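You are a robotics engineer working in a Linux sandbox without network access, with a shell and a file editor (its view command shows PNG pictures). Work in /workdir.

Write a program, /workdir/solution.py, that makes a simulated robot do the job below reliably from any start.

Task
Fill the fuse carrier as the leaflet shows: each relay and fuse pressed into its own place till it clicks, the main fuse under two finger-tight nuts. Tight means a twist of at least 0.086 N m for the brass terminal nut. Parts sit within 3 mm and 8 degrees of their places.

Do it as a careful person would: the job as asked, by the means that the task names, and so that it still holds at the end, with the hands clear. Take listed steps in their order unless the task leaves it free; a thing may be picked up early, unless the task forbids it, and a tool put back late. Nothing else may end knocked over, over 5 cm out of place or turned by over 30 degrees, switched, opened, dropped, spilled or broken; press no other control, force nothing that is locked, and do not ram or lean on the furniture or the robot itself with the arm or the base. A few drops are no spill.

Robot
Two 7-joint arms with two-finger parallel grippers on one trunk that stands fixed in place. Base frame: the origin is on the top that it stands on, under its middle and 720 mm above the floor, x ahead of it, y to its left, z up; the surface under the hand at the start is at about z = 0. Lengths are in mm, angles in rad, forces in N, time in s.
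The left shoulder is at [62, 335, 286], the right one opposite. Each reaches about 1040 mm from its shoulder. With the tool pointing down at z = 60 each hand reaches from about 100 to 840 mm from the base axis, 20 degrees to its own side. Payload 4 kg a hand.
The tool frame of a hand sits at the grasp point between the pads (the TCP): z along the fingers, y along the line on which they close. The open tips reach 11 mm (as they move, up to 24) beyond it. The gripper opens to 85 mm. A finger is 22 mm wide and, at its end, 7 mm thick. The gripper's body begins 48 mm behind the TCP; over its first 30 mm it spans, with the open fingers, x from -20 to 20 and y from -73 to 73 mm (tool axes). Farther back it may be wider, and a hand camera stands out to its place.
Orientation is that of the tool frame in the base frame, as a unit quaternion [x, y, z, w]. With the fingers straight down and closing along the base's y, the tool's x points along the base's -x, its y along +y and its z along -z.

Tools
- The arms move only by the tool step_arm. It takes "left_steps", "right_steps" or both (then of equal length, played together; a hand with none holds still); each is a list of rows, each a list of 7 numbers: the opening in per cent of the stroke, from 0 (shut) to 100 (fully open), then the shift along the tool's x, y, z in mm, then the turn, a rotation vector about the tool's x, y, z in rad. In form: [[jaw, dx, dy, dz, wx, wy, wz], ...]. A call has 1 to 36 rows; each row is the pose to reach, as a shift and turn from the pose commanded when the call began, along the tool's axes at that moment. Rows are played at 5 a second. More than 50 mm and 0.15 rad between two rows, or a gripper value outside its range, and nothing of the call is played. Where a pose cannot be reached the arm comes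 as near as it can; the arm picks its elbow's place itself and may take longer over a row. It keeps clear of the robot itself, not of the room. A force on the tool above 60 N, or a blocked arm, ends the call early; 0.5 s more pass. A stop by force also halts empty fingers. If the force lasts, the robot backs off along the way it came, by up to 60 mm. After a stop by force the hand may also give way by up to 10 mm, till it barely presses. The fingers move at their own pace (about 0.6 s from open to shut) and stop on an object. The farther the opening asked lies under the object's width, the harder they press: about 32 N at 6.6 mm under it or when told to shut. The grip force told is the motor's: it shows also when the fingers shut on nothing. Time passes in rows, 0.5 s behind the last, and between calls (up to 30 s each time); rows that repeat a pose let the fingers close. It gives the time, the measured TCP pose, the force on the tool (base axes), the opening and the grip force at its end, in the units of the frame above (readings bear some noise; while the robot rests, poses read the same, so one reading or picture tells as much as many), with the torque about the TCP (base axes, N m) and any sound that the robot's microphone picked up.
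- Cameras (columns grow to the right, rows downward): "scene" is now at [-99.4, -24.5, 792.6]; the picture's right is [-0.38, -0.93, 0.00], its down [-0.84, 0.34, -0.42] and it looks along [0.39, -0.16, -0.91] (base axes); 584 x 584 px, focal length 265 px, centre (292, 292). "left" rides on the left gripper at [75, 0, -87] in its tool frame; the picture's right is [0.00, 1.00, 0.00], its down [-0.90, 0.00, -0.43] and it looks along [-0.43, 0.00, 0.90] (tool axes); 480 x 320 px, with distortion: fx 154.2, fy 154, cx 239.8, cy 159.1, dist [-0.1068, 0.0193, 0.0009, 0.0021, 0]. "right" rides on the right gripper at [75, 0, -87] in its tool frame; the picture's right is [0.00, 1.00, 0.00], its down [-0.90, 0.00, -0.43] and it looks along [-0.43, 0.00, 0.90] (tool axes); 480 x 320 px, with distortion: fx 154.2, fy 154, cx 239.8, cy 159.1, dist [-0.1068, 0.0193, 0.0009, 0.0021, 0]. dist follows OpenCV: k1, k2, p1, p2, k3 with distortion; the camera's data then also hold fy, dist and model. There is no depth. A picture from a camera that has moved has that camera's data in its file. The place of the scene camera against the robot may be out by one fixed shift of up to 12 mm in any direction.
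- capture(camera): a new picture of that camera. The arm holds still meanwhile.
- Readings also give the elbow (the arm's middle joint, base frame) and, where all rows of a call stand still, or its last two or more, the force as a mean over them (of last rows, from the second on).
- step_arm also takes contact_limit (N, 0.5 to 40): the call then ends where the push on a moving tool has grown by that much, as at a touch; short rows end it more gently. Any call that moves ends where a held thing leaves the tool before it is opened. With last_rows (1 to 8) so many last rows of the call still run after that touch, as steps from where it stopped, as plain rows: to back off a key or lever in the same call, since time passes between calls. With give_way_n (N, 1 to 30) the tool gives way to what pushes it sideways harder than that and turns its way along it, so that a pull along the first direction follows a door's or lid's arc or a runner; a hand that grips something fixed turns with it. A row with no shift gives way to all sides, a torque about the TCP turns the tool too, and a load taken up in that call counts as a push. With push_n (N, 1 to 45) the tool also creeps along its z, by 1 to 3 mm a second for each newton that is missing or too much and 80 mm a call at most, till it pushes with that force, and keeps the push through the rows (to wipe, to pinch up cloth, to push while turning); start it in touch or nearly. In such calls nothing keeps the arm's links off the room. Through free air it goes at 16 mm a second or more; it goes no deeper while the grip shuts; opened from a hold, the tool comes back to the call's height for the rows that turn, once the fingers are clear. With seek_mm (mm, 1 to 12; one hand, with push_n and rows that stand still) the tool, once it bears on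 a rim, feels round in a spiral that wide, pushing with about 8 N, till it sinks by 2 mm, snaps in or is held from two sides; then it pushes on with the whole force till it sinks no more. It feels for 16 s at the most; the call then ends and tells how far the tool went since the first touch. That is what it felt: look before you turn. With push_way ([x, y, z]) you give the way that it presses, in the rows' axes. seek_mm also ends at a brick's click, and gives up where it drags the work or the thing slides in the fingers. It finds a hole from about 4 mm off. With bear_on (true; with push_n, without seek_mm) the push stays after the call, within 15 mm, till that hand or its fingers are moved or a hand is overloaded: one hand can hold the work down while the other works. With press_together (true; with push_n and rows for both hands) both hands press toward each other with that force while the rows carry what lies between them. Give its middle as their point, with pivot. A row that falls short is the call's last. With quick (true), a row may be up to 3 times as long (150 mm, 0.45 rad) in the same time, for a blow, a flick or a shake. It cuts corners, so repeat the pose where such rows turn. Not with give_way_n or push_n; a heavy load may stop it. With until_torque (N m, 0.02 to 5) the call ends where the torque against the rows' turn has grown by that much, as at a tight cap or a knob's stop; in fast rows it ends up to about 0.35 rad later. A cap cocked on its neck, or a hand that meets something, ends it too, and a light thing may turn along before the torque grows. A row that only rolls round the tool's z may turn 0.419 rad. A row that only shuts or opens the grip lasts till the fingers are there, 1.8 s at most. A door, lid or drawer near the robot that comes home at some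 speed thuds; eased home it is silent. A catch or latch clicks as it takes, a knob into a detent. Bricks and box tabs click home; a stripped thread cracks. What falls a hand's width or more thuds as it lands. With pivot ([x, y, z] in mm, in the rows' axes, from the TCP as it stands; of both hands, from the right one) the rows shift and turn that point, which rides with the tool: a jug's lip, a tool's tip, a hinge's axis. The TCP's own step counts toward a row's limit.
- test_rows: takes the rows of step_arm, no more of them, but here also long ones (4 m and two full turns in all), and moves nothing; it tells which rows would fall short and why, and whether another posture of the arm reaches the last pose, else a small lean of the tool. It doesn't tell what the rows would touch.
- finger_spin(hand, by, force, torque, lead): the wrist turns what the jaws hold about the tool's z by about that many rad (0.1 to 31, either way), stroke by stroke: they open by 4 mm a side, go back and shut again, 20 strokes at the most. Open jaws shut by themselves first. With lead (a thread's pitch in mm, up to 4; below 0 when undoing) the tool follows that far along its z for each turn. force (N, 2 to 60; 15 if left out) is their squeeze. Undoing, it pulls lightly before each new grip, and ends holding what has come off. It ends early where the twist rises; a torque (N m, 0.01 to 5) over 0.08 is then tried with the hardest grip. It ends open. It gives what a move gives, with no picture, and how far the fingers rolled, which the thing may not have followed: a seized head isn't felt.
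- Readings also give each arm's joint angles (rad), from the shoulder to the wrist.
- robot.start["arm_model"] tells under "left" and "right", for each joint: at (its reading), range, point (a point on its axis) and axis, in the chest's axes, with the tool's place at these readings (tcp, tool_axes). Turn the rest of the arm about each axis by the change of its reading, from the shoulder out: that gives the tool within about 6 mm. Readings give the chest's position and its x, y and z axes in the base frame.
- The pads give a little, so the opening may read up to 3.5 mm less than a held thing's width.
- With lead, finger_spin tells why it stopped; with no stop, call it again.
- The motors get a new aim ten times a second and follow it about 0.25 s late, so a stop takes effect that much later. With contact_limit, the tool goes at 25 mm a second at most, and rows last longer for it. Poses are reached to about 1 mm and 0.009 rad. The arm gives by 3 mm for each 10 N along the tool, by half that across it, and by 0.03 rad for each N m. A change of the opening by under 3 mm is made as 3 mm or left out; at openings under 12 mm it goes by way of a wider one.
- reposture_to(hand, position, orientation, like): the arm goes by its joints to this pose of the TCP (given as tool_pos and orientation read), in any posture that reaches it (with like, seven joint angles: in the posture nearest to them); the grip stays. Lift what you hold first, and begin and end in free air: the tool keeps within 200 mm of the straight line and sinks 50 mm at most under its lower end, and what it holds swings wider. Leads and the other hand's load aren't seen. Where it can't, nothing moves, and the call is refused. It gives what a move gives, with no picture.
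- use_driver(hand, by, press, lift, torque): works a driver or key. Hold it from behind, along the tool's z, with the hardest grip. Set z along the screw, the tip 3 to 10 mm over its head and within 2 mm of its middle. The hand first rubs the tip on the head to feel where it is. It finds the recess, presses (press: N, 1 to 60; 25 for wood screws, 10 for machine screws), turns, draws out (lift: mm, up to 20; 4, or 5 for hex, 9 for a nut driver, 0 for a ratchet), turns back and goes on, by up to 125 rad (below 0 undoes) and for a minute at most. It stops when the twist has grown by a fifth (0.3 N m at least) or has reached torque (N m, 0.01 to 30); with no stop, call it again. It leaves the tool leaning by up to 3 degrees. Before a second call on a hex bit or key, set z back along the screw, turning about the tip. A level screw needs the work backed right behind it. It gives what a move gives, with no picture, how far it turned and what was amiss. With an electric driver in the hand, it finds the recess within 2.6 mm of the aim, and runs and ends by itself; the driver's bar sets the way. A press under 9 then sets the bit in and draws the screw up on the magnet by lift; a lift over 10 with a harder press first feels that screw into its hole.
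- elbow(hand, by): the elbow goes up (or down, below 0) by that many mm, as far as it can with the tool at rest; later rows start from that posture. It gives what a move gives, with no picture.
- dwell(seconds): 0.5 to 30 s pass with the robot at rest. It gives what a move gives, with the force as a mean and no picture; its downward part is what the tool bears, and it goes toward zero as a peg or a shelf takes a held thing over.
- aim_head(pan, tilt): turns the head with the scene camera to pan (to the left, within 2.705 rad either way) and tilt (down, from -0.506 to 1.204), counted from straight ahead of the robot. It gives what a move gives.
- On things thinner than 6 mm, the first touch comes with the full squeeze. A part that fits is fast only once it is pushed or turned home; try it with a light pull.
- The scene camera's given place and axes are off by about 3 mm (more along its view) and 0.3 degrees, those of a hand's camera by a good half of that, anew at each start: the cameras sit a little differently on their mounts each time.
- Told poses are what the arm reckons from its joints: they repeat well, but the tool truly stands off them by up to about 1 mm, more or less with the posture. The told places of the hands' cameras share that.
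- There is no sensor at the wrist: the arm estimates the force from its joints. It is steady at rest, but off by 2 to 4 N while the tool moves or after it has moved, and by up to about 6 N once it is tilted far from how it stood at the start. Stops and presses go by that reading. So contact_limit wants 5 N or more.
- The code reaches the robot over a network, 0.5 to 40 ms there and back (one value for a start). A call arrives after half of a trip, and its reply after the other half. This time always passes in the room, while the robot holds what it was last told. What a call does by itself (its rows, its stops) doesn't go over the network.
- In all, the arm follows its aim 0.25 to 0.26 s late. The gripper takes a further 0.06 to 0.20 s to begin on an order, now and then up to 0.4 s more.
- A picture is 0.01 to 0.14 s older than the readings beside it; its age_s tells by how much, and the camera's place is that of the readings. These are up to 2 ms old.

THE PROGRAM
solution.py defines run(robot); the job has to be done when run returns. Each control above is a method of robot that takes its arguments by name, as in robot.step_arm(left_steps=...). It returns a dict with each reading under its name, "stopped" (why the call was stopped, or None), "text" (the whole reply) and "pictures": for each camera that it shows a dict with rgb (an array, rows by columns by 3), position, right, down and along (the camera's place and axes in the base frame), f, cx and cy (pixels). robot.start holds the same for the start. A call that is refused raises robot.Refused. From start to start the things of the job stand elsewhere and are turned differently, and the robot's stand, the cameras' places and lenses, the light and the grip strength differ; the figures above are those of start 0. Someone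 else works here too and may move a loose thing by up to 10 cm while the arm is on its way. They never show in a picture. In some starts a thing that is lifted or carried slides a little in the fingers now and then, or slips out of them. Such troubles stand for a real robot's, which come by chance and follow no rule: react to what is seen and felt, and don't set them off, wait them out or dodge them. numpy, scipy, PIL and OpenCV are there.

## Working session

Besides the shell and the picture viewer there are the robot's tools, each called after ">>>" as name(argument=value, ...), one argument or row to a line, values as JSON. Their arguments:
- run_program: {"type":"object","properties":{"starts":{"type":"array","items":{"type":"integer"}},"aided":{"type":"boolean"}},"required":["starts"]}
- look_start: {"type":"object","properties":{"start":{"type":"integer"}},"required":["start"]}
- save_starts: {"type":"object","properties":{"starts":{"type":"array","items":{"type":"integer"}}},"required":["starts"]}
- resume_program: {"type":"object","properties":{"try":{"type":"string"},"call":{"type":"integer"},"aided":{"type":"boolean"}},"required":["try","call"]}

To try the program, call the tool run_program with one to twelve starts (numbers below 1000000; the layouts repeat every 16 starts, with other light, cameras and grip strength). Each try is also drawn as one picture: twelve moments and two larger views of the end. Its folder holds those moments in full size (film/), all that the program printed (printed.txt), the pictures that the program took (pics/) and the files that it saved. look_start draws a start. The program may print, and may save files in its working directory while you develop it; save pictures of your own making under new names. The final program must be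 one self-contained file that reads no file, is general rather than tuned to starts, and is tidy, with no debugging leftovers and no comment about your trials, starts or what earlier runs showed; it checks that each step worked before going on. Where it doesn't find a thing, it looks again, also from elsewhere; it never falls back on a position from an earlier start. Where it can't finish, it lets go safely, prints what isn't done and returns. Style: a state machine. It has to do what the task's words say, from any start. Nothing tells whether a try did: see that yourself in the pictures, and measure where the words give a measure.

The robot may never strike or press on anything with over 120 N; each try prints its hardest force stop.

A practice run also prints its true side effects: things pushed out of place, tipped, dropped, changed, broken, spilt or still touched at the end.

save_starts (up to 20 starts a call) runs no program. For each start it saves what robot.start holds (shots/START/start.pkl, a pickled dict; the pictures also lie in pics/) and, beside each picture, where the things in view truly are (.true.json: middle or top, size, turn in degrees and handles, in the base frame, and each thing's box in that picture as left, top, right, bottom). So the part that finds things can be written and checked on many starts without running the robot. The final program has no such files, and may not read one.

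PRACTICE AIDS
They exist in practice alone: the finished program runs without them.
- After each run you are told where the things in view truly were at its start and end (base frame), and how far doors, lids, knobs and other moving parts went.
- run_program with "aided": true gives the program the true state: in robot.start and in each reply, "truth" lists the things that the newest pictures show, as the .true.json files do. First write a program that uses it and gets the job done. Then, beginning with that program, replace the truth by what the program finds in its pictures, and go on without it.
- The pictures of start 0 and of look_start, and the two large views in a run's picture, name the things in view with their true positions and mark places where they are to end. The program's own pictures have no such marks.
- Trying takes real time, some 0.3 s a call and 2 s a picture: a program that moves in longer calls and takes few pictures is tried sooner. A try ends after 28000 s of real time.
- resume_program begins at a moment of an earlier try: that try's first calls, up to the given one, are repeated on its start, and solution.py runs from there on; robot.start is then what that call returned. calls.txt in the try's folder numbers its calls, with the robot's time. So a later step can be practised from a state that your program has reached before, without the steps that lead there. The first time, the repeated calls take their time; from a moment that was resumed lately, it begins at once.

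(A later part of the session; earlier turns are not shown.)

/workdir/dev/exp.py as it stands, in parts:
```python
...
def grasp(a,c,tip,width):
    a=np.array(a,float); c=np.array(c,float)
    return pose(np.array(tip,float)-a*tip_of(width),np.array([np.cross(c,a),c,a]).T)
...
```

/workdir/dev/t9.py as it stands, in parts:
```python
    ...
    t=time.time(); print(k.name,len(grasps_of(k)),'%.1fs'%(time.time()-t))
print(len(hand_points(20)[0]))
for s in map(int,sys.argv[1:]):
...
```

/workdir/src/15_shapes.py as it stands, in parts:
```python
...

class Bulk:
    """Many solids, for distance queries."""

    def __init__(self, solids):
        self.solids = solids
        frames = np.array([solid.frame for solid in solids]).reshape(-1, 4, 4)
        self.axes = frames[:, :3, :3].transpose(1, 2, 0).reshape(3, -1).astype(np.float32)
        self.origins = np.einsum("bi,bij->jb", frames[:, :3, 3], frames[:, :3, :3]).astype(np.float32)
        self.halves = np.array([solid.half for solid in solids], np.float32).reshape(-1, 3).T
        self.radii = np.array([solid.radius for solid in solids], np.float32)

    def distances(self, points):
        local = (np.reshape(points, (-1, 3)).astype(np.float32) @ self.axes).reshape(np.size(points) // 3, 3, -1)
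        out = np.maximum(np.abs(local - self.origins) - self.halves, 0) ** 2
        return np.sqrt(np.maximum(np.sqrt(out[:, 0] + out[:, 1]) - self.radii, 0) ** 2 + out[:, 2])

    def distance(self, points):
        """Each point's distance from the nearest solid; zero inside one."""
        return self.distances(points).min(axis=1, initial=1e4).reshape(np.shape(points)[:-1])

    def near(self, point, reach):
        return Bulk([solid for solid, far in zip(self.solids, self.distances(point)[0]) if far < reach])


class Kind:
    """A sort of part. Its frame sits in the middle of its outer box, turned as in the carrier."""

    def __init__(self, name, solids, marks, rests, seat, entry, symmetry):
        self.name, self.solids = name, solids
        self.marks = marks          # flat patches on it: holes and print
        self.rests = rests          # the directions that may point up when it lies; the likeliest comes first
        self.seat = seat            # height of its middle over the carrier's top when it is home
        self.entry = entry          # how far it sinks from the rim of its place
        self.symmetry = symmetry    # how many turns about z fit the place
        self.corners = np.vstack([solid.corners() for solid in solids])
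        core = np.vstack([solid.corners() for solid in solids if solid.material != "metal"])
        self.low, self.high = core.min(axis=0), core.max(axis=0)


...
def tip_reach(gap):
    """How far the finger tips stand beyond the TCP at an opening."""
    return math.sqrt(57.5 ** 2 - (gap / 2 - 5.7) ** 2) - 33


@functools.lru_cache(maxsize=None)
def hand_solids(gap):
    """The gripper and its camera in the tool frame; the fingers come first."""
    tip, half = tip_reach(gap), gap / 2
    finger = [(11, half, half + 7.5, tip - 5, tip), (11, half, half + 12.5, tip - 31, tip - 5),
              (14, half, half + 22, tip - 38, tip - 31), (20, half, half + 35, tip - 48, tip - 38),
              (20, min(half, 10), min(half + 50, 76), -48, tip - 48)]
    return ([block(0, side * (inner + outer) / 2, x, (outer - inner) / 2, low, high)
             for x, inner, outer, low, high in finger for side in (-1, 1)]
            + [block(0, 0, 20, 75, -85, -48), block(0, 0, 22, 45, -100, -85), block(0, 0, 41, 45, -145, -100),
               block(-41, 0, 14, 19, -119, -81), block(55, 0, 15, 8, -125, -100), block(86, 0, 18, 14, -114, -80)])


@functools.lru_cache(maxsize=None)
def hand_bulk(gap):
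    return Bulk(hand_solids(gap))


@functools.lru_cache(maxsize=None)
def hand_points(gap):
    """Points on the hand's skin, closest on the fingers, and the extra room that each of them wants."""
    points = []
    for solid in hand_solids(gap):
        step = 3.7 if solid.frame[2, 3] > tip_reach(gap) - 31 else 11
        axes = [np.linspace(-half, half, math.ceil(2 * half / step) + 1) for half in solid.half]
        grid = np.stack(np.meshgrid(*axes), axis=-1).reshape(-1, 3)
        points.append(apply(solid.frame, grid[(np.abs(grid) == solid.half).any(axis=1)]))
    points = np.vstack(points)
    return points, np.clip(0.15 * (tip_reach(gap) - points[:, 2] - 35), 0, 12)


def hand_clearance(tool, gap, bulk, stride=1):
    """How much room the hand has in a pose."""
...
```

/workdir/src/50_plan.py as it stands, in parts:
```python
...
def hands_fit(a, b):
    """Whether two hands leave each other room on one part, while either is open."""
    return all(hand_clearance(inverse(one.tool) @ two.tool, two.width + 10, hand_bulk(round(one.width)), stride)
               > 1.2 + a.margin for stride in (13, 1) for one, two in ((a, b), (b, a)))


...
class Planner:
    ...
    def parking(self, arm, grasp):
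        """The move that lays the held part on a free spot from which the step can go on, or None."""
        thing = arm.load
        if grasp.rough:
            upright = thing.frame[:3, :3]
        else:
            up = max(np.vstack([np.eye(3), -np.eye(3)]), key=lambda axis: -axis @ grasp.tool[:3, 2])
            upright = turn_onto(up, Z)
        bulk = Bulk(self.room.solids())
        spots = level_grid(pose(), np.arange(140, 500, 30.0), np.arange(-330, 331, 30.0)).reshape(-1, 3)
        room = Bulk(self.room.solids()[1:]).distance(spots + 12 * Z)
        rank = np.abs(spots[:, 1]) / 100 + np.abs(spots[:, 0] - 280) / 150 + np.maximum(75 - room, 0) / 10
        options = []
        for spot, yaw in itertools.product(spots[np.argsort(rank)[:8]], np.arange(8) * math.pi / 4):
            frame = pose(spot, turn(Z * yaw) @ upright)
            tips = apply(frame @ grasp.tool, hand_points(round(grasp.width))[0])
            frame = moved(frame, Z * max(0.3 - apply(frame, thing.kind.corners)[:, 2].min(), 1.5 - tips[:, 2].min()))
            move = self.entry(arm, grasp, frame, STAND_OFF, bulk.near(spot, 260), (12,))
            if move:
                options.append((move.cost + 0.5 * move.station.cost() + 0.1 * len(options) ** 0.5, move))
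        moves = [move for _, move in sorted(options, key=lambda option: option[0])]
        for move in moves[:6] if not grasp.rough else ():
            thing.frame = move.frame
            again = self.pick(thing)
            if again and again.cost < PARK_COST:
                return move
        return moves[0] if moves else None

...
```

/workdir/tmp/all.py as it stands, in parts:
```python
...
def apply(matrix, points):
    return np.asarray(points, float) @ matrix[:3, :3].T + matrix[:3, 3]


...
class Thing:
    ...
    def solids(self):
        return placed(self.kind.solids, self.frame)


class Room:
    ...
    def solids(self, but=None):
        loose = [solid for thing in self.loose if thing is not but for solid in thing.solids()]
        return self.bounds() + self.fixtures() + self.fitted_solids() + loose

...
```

View /workdir/tmp/fing.png

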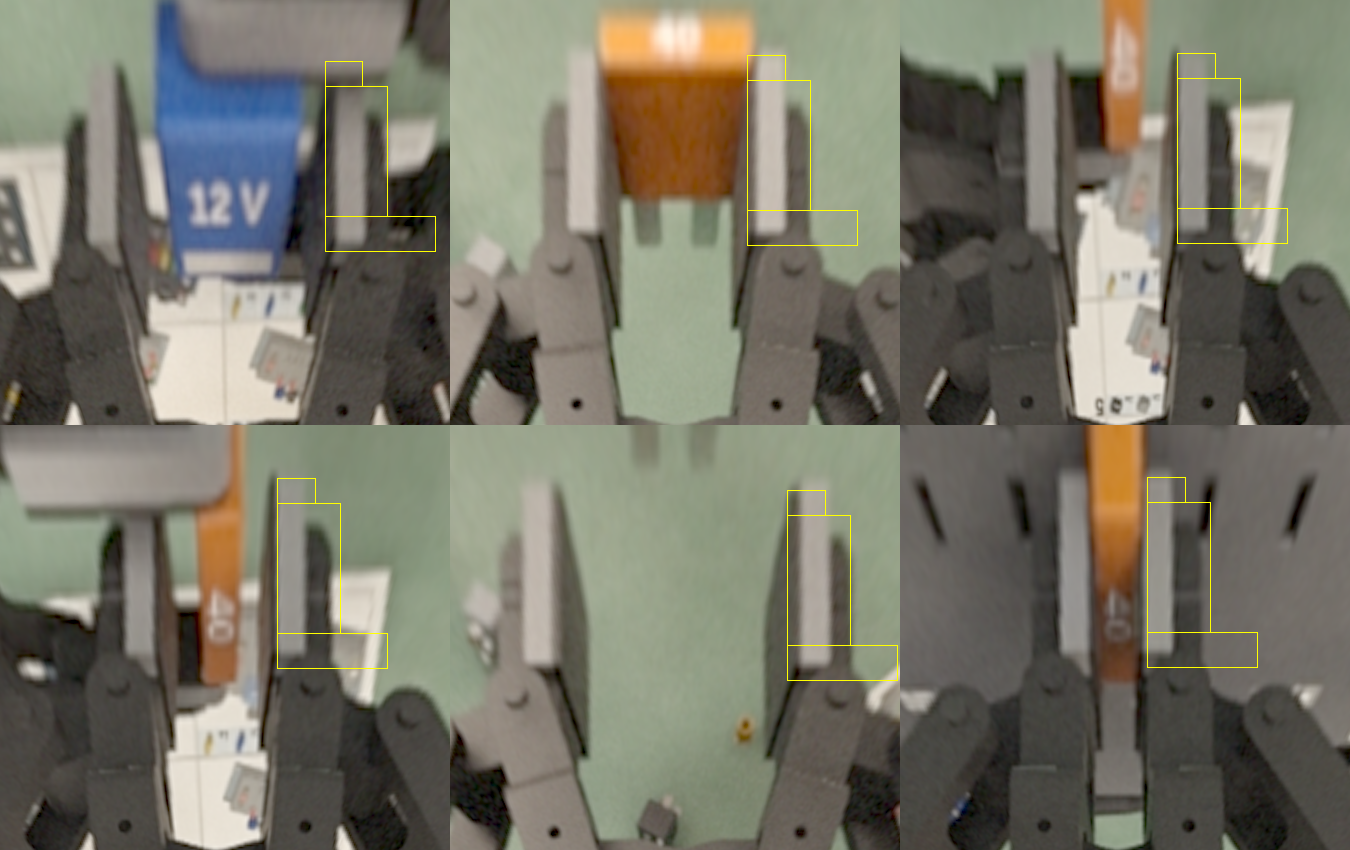

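```bash
cd /workdir; python3 - <<'E'
s=open('src/15_shapes.py').read()
a=s.index('class Bulk:'); b=s.index('class Kind:')
s=s[:a]+'''class Bulk:
    """Many solids, for distance queries."""

    def __init__(self, solids):
        self.solids = solids
        frames = np.array([solid.frame for solid in solids]).reshape(-1, 4, 4)
        self.axes = frames[:, :3, :3].transpose(1, 2, 0).astype(np.float32)
        self.origins = np.einsum("bi,bij->jb", frames[:, :3, 3], frames[:, :3, :3]).astype(np.float32)
        self.halves = np.array([solid.half for solid in solids], np.float32).reshape(-1, 3).T
        self.radii = np.array([solid.radius for solid in solids], np.float32)

    def distances(self, points, which=slice(None)):
        """A table of the distances from points to solids."""
        points, axes = np.reshape(points, (-1, 3)).astype(np.float32), self.axes[:, :, which]
        local = (points @ axes.reshape(3, -1)).reshape(len(points), 3, axes.shape[2])
        out = np.maximum(np.abs(local - self.origins[:, which]) - self.halves[:, which], 0) ** 2
        return np.sqrt(np.maximum(np.sqrt(out[:, 0] + out[:, 1]) - self.radii[which], 0) ** 2 + out[:, 2])

    def distance(self, points):
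        """Each point's distance from the nearest solid; zero inside one."""
        return self.distances(points).min(axis=1, initial=1e4).reshape(np.shape(points)[:-1])

    def near(self, point, reach):
        return Bulk([solid for solid, far in zip(self.solids, self.distances(point)[0]) if far < reach])


'''+s[b:]
a=s.index('@functools.lru_cache(maxsize=None)\ndef hand_points')
s=s[:a]+'''@functools.lru_cache(maxsize=None)
def hand_skin(gap):
    """Points on the hand's skin, closest on the fingers, with the extra room that each of them wants.

    They are sorted into cells, for which the middles and reaches are given as well.
    """
    points = []
    for solid in hand_solids(gap):
        step = 3.7 if solid.frame[2, 3] > tip_reach(gap) - 31 else 11
        axes = [np.linspace(-half, half, math.ceil(2 * half / step) + 1) for half in solid.half]
        grid = np.stack(np.meshgrid(*axes), axis=-1).reshape(-1, 3)
        points.append(apply(solid.frame, grid[(np.abs(grid) == solid.half).any(axis=1)]))
    points = np.vstack(points)
    extra = np.clip(0.15 * (tip_reach(gap) - points[:, 2] - 35), 0, 12)
    size = np.where(extra > 0, 50, 13)[:, None]
    middles, cell = np.unique((np.floor(points / size) + 0.5) * size, axis=0, return_inverse=True)
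    cell = cell.ravel()
    reaches = ndimage.maximum(np.linalg.norm(points - middles[cell], axis=1) + extra, cell, range(len(middles)))
    return points, extra, cell, middles, reaches


def hand_clearance(tool, gap, bulk, enough=3.5):
    """How much room the hand has in a pose, up to what is enough."""
    points, extra, cell, middles, reaches = hand_skin(round(gap))
    close = bulk.distances(apply(tool, middles)) < reaches[:, None] + enough
    rows = close.any(axis=1)[cell]
    if not rows.any():
        return enough
    return min(enough, (bulk.distances(apply(tool, points[rows]), close.any(axis=0)).min(axis=1) - extra[rows]).min())


'''
open('src/15_shapes.py','w').write(s)
s=open('src/50_plan.py').read()
s=s.replace('''hand_bulk(round(one.width)), stride)
               > 1.2 + a.margin for stride in (13, 1) for one, two in ((a, b), (b, a)))''','''hand_bulk(round(one.width)))
               > 1.2 + a.margin for one, two in ((a, b), (b, a)))''')
s=s.replace("hand_points(round(grasp.width))[0]","hand_skin(round(grasp.width))[0]")
open('src/50_plan.py','w').write(s)
E
sed -i 's/hand_points(20)/hand_skin(20)/' dev/t9.py; OMP_NUM_THREADS=1 python3 -m cProfile -s tottime dev/t9.py 0 | cut -c1-200 | head -50
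```

```text
main fuse 4004 0.8s
nut 3120 0.8s
relay 5472 0.8s
cartridge fuse 4544 1.0s
blade fuse 3730 0.8s
1816
0 16
  0 red main fuse [ 441. -341.    7.] right cost 3.8 g1.1 w19  direct 1.5s
  1 brass nut [426. -29.   6.] left cost 2.9 g1.6 w17  direct 0.9s
  2 brass nut [441. 125.   6.] left cost 2.9 g1.6 w17  direct 0.9s
  3 black relay [366.  37.  14.] left cost 4.6 g-0.0 w28  taker w28 c-0.0 lean0.00 tip[ 0.   0.  -2.5] meet [290.8 278.1 228.2] 0.5s 0.6s
  4 grey relay [218. 204.  14.] right cost 5.2 g-0.0 w28  taker w28 c-0.0 lean0.00 tip[ 0.   0.  -2.5] meet [201.5 164.1 116.4] 0.4s 0.7s
  5 black relay [166.  69.  14.] right cost 5.5 g0.5 w28  taker w28 c-0.0 lean0.00 tip[ 0.   0.  -2.5] meet [ 441.  -252.8  135.2] 0.5s 0.8s
  6 blue relay [362. 165.  14.] right cost 5.1 g-0.0 w28  taker w28 c-0.0 lean0.00 tip[ 0.   0.  -2.5] meet [419.8 -37.  131.3] 0.4s 0.7s
  7 pink cartridge fuse [269.  61.   6.] left cost 7.7 g1.5 w14  taker w12 c1.7 lean0.00 tip[0.  0.  5.5] meet [406.3 216.8 137. ] 0.4s 2.7s
  8 green cartridge fuse [280. 138.   6.] right cost 8.1 g1.5 w14  taker w12 c1.7 lean0.00 tip[0.  0.  5.5] meet [ 395.5 -290.   204.9] 0.5s 2.4s
  9 yellow cartridge fuse [ 96. -30.   6.] left cost 8.7 g2.2 w14  taker w12 c2.0 lean0.00 tip[0.  0.  7.5] meet [199.8 177.9 137.6] 0.4s 2.9s
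  10 green blade fuse [ 426. -269.    5.] right cost 5.9 g1.3 w29  taker w9 c0.1 lean0.00 tip[ 0.   0.  -2.8] meet [ 438.8 -151.1  124.5] 0.4s 1.1s
  11 yellow blade fuse [372. -82.   5.] left cost 20.7 g4.1 w36 rough PARK 5.4s
  12 red blade fuse [108. -83.   5.] left cost 21.5 g3.6 w29  PARK 2.9s
  13 orange blade fuse [ 353. -427.    5.] right cost 10.4 g3.2 w29  taker w29 c2.2 lean0.10 tip[0.  0.  7.7] meet [262.7  96.2 135.8] 0.4s 6.4s
  14 yellow blade fuse [ 131. -618.    5.] right cost 10.5 g2.8 w29  taker w29 c2.2 lean0.10 tip[0.  0.  7.7] meet [417.3 -85.9 130.7] 0.4s 2.7s
  15 blue blade fuse [ 160. -177.    5.] left cost 11.2 g3.2 w29  taker w29 c2.2 lean0.10 tip[0.  0.  7.7] meet [353.9 145.5 116.8] 0.4s 2.9s
         14105786 function calls (14087977 primitive calls) in 46.019 seconds

   Ordered by: internal time

   ncalls  tottime  percall  cumtime  percall filename:lineno(function)
   153281   12.601    0.000   13.553    0.000 all.py:150(distances)
   527561    6.588    0.000    6.588    0.000 {method 'reduce' of 'numpy.ufunc' objects}
    21462    2.658    0.000    6.845    0.000 all.py:324(postures)
    75025    2.511    0.000   19.697    0.000 all.py:281(hand_clearance)
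   317661    2.218    0.000    2.610    0.000 all.py:90(spins)
   145366    1.342    0.000    1.384    0.000 all.py:71(apply)
    25465    1.263    0.000    2.705    0.000 all.py:312(forward)
        5    1.115    0.223    4.208    0.842 all.py:1366(grasps_of)
    19337    0.917    0.000    1.262    0.000 _index_tricks_impl.py:344(__getitem__)
     9308    0.797    0.000   15.636    0.002 all.py:1137(station)
    15706    0.642    0.000    2.614    0.000 all.py:1129(discomfort)
     9746    0.624    0.000    5.597    0.001 all.py:1120(clearance)
    39896    0.611    0.000    2.062    0.000 numeric.py:1556(cross)
     9746    0.536    0.000    1.651    0.000 all.py:1103(balls)
   239591    0.536    0.000    0.829    0.000 numeric.py:1420(normalize_axis_tuple)
   217297    0.499    0.000    0.685    0.000 _twodim_base_impl.py:176(eye)
   524065    0.437    0.000    0.437    0.000 {method 'reshape' of 'numpy.ndarray' objects}
   540340    0.343    0.000    0.343    0.000 {built-in method numpy.zeros}
   119773    0.336    0.000    1.319    0.000 numeric.py:1482(moveaxis)
     1153    0.301    0.000    0.337    0.000 all.py:447(project)
    21462    0.297    0.000    0.439    0.000 _shape_base_impl.py:1211(tile)
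   240466    0.288    0.000    0.288    0.000 {method 'astype' of 'numpy.ndarray' objects}
```

```bash
cd /workdir; for f in runs/00[78]_start0/printed.txt; do echo $f; cut -c1-260 $f | head -60; done; cat runs/008_start0/calls.txt | tail -30 | cut -c1-200
```

```text
runs/007_start0/printed.txt
repo r [ 446.  -340.8  126.5] e [ 0.2 -0.1 -0.4] 4mr F [-0.5 -0.5 -0.1] gap 85.2 0.0
   q err [-0.01, -0.04, -0.05, -0.0, 0.03, 0.04, -0.04]
hold r [ 446.  -340.9  126.5] e [ 0.2 -0.2 -0.4] 4mr F [-0.4 -0.5 -0.1] gap 40.8 0.0
hold5 r [ 446.  -340.9  126.5] e [ 0.2 -0.2 -0.4] 4mr F [-0.5 -0.6 -0.1] gap 40.8 0.1
[0.3, 0, 0] r [ 446.  -340.9  126.5] e [-0.1 -0.2 -0.4] 4mr F [-0.5 -0.5  0. ] gap 40.8 0.0
[0, 0.3, 0] r [ 446.  -340.9  126.5] e [-0.1 -0.5 -0.4] 4mr F [-0.5 -0.5  0. ] gap 40.8 0.1
[0, 0, 0.3] r [ 446.  -340.6  126.9] e [-0.1 -0.2 -0.3] 4mr F [-0.4 -0.5 -0.9] gap 40.8 0.0
[-0.6, -0.6, -0.6] r [ 445.4 -341.6  126.8] e [-0.1 -0.6  0.2] 4mr F [-0.5 -0.1 -1. ] gap 40.8 0.1
[2, 2, 0] r [ 447.3 -339.6  126.7] e [-0.2 -0.6  0.1] 4mr F [-0.5 -0.9 -0.8] gap 40.8 0.1
[-2, -2, 0] r [ 445.6 -341.2  126.8] e [ 0.1 -0.2  0.2] 4mr F [ 0.6 -0.1 -1.1] gap 40.8 0.1
near r [ 445.7 -340.5   38.7] e [-0.1  0.2 -0.2] 4mr F [-0.4 -0.8  0.8] gap 40.8 0.1
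touch r [ 445.  -340.6   24. ] e [-0.8  0.1  7.1] 4mr F [-0.2 -0.3  2.1] gap 40.8 0.1 stopped in row 8 (right hand): the force on the tool changed by as much as was asked; the commanded pose now lies on the row's line, as far along as the tool got
after r [ 445.  -340.7   24. ] e [ 0.  -0.1  0. ] 0mr F [-0.3 -0.2  1.7] gap 40.8 0.1
back r [ 446.3 -341.2   28.2] e [ 0.5 -0.5  0.3] 5mr F [-0.3 -0.8 -0.4] gap 40.8 0.0
grip r [ 446.3 -341.2   28.1] e [ 0.5 -0.5  0.2] 5mr F [-0.4 -0.7 -0.3] gap 19.2 31.8
lift r [ 446.4 -340.3  137. ] e [0.6 0.4 0.1] 5mr F [ 1.  -0.6 -0.7] gap 19.2 31.9
[([441.0, -341.0, 116.0], 94.0, 0)]
over r [ 278.2 -283.2  127.9] e [ 0.6 -0.9 -1. ] 7mr F [ 0.8 -1.5 -0.1] gap 18.8 31.8
over r [ 277.4 -282.9   92.3] e [-0.2 -0.6 -0.6] 7mr F [ 0.7 -1.1 -0.9] gap 18.8 31.2
[([272.0, -283.0, 71.0], 90.0, 0)]
set r [ 278.  -282.2   85.9] e [ 0.4  0.1 20. ] 7mr F [ 2.3  0.5 -0.5] gap 18.8 31.4 stopped in row 4 (right hand): the force on the tool changed by as much as was asked; the commanded pose now lies on the row's line, as far along as the tool got
after r [ 278.  -282.3   86. ] e [ 0.  -0.1  0.1] 3mr F [ 2.4  0.8 -0.3] gap 18.8 32.3
[([272.0, -282.0, 65.0], 90.0, 0)]
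[([273.0, -281.0, 51.0], 90.0, 0)]
repo l [426.  -28.7 127.1] e [ 0.   0.3 -0.2] 6mr F [-0.9  1.1  1.7] gap 85.2 0.0
   q err [-0.02, 0.01, -0.03, -0.01, 0.02, 0.01, -0.02]
nut l [425.9 -29.2  27.5] e [-0.1 -0.2  0.2] 3mr F [1.3 0.  0.1] gap 34.8 0.1
grip l [425.9 -29.2  27.5] e [-0.1 -0.2  0.2] 3mr F [ 1.1 -0.1  0.1] gap 14.8 32.0
[([426.0, -29.0, 135.0], 173.0, 0), ([441.0, 125.0, 6.0], -128.0, 0)]
over l [ 247.5 -282.4   94.8] e [ 0.1 -0.1 -0. ] 3mr F [1.3 1.5 0.7] gap 14.8 31.5
[([248.0, -282.0, 73.0], -180.0, 0), ([441.0, 125.0, 6.0], -128.0, 0)]
set l [ 247.5 -282.3   89.1] e [0.1 0.  6.3] 3mr F [-0.2  1.2  1.5] gap 14.8 32.0 stopped in row 6 (left hand): the force on the tool changed by as much as was asked; the commanded pose now lies on the row's line, as far along as the tool got
after l [ 247.6 -282.4   89.3] e [ 0.1 -0.1  0.2] 0mr F [-0.2  1.4  1.5] gap 14.8 31.9
[([247.0, -282.0, 67.0], -180.0, 0), ([441.0, 125.0, 6.0], -128.0, 0)]
spin l [ 247.7 -280.9   86.7] e [ 0.2  1.4 -2.4] 1063mr F [ 0.2 -0.6 -0.5] gap 23.6 0.2 fingers rolled: 16.755 strokes: 6
68.25954627990723 [([247.0, -281.0, 60.0], -65.0, 0), ([441.0, 125.0, 6.0], -128.0, 0)]
spin l [ 247.9 -281.    83.3] e [ 0.4  1.3 -5.8] 1236mr F [-0.5 -0.5  1.4] gap 22.8 0.0 fingers rolled: 15.882 strokes: 6
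58.69871520996094 [([247.0, -281.0, 57.0], 102.0, 0), ([441.0, 125.0, 6.0], -128.0, 0)]
spin l [ 247.4 -280.9   81.9] e [-0.1  1.4 -7.2] 41mr F [-1.5  0.8  0. ] gap 22.8 0.1 fingers rolled: 5.62 strokes: 4 stopped: the twist at the wrist rose to the torque asked for
42.60704302787781 [([247.0, -281.0, 55.0], 102.0, 0), ([441.0, 125.0, 6.0], -128.0, 0)]
spin l [ 247.8 -280.9   81.9] e [ 0.3  1.4 -7.2] 35mr F [ 0.2 -0.3  0.6] gap 21.6 0.0 fingers rolled: 0.0 strokes: 2 stopped: the twist at the wrist rose to the torque asked for
11.438183069229126 [([247.0, -281.0, 55.0], 101.0, 0), ([441.0, 125.0, 6.0], -128.0, 0)]
spin l [ 248.2 -280.9   82.1] e [ 0.7  1.4 -7. ] 38mr F [-0.8  0.8  0.4] gap 21.6 0.0 fingers rolled: 0.0 strokes: 2 stopped: the twist at the wrist rose to the torque asked for
11.106267213821411 [([247.0, -281.0, 55.0], 100.0, 0), ([441.0, 125.0, 6.0], -128.0, 0)]
runs/008_start0/printed.txt
== blue relay
grip l [361.8 164.9  29.9] e [-0.2 -0.1  0. ] 1mr F [-0.2 -0.4  0.4] gap 28.0 31.7
Traceback (most recent call last):
  File "solution.py", line 210, in run
    job('blue relay',L,R,lie([362,165,14],109,'-y'),grasp(Y,-X,[0,8,0],28),28,grasp(-Z,-Y,[0,0,-2.5],28),28,pose([380,-20,220],turn(Z*math.pi)),pose(C+[40,-59,42+6.5]),12)
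    ~~~^^^^^^^^^^^^^^^^^^^^^^^^^^^^^^^^^^^^^^^^^^^^^^^^^^^^^^^^^^^^^^^^^^^^^^^^^^^^^^^^^^^^^^^^^^^^^^^^^^^^^^^^^^^^^^^^^^^^^^^^^^^^^^^^^^^^^^^^^^^^^^^^^^^^^^^^^^^^^^^^^^^^
  File "solution.py", line 202, in job
    A.repo(H@GA,tag='H'); print(W.truth(name,A.snap()))
    ~~~~~~^^^^^^^^^^^^^^
  File "solution.py", line 172, in repo
    s.W.last=s.W.r.reposture_to(hand=s.h,position=T[:3,3].tolist(),orientation=Rotation.from_matrix(T[:3,:3]).as_quat().tolist(),like=q.tolist()); s.aim=T
             ~~~~~~~~~~~~~~~~~~^^^^^^^^^^^^^^^^^^^^^^^^^^^^^^^^^^^^^^^^^^^^^^^^^^^^^^^^^^^^^^^^^^^^^^^^^^^^^^^^^^^^^^^^^^^^^^^^^^^^^^^^^^^^^^^^^^
Refused: it found no way there; nothing moved
1 1.1 s step_arm
2 2.2 s step_arm
3 3.3 s reposture_to
4 17.9 s reposture_to
5 19.6 s step_arm
6 21.1 s step_arm
7 23.0 s step_arm
```

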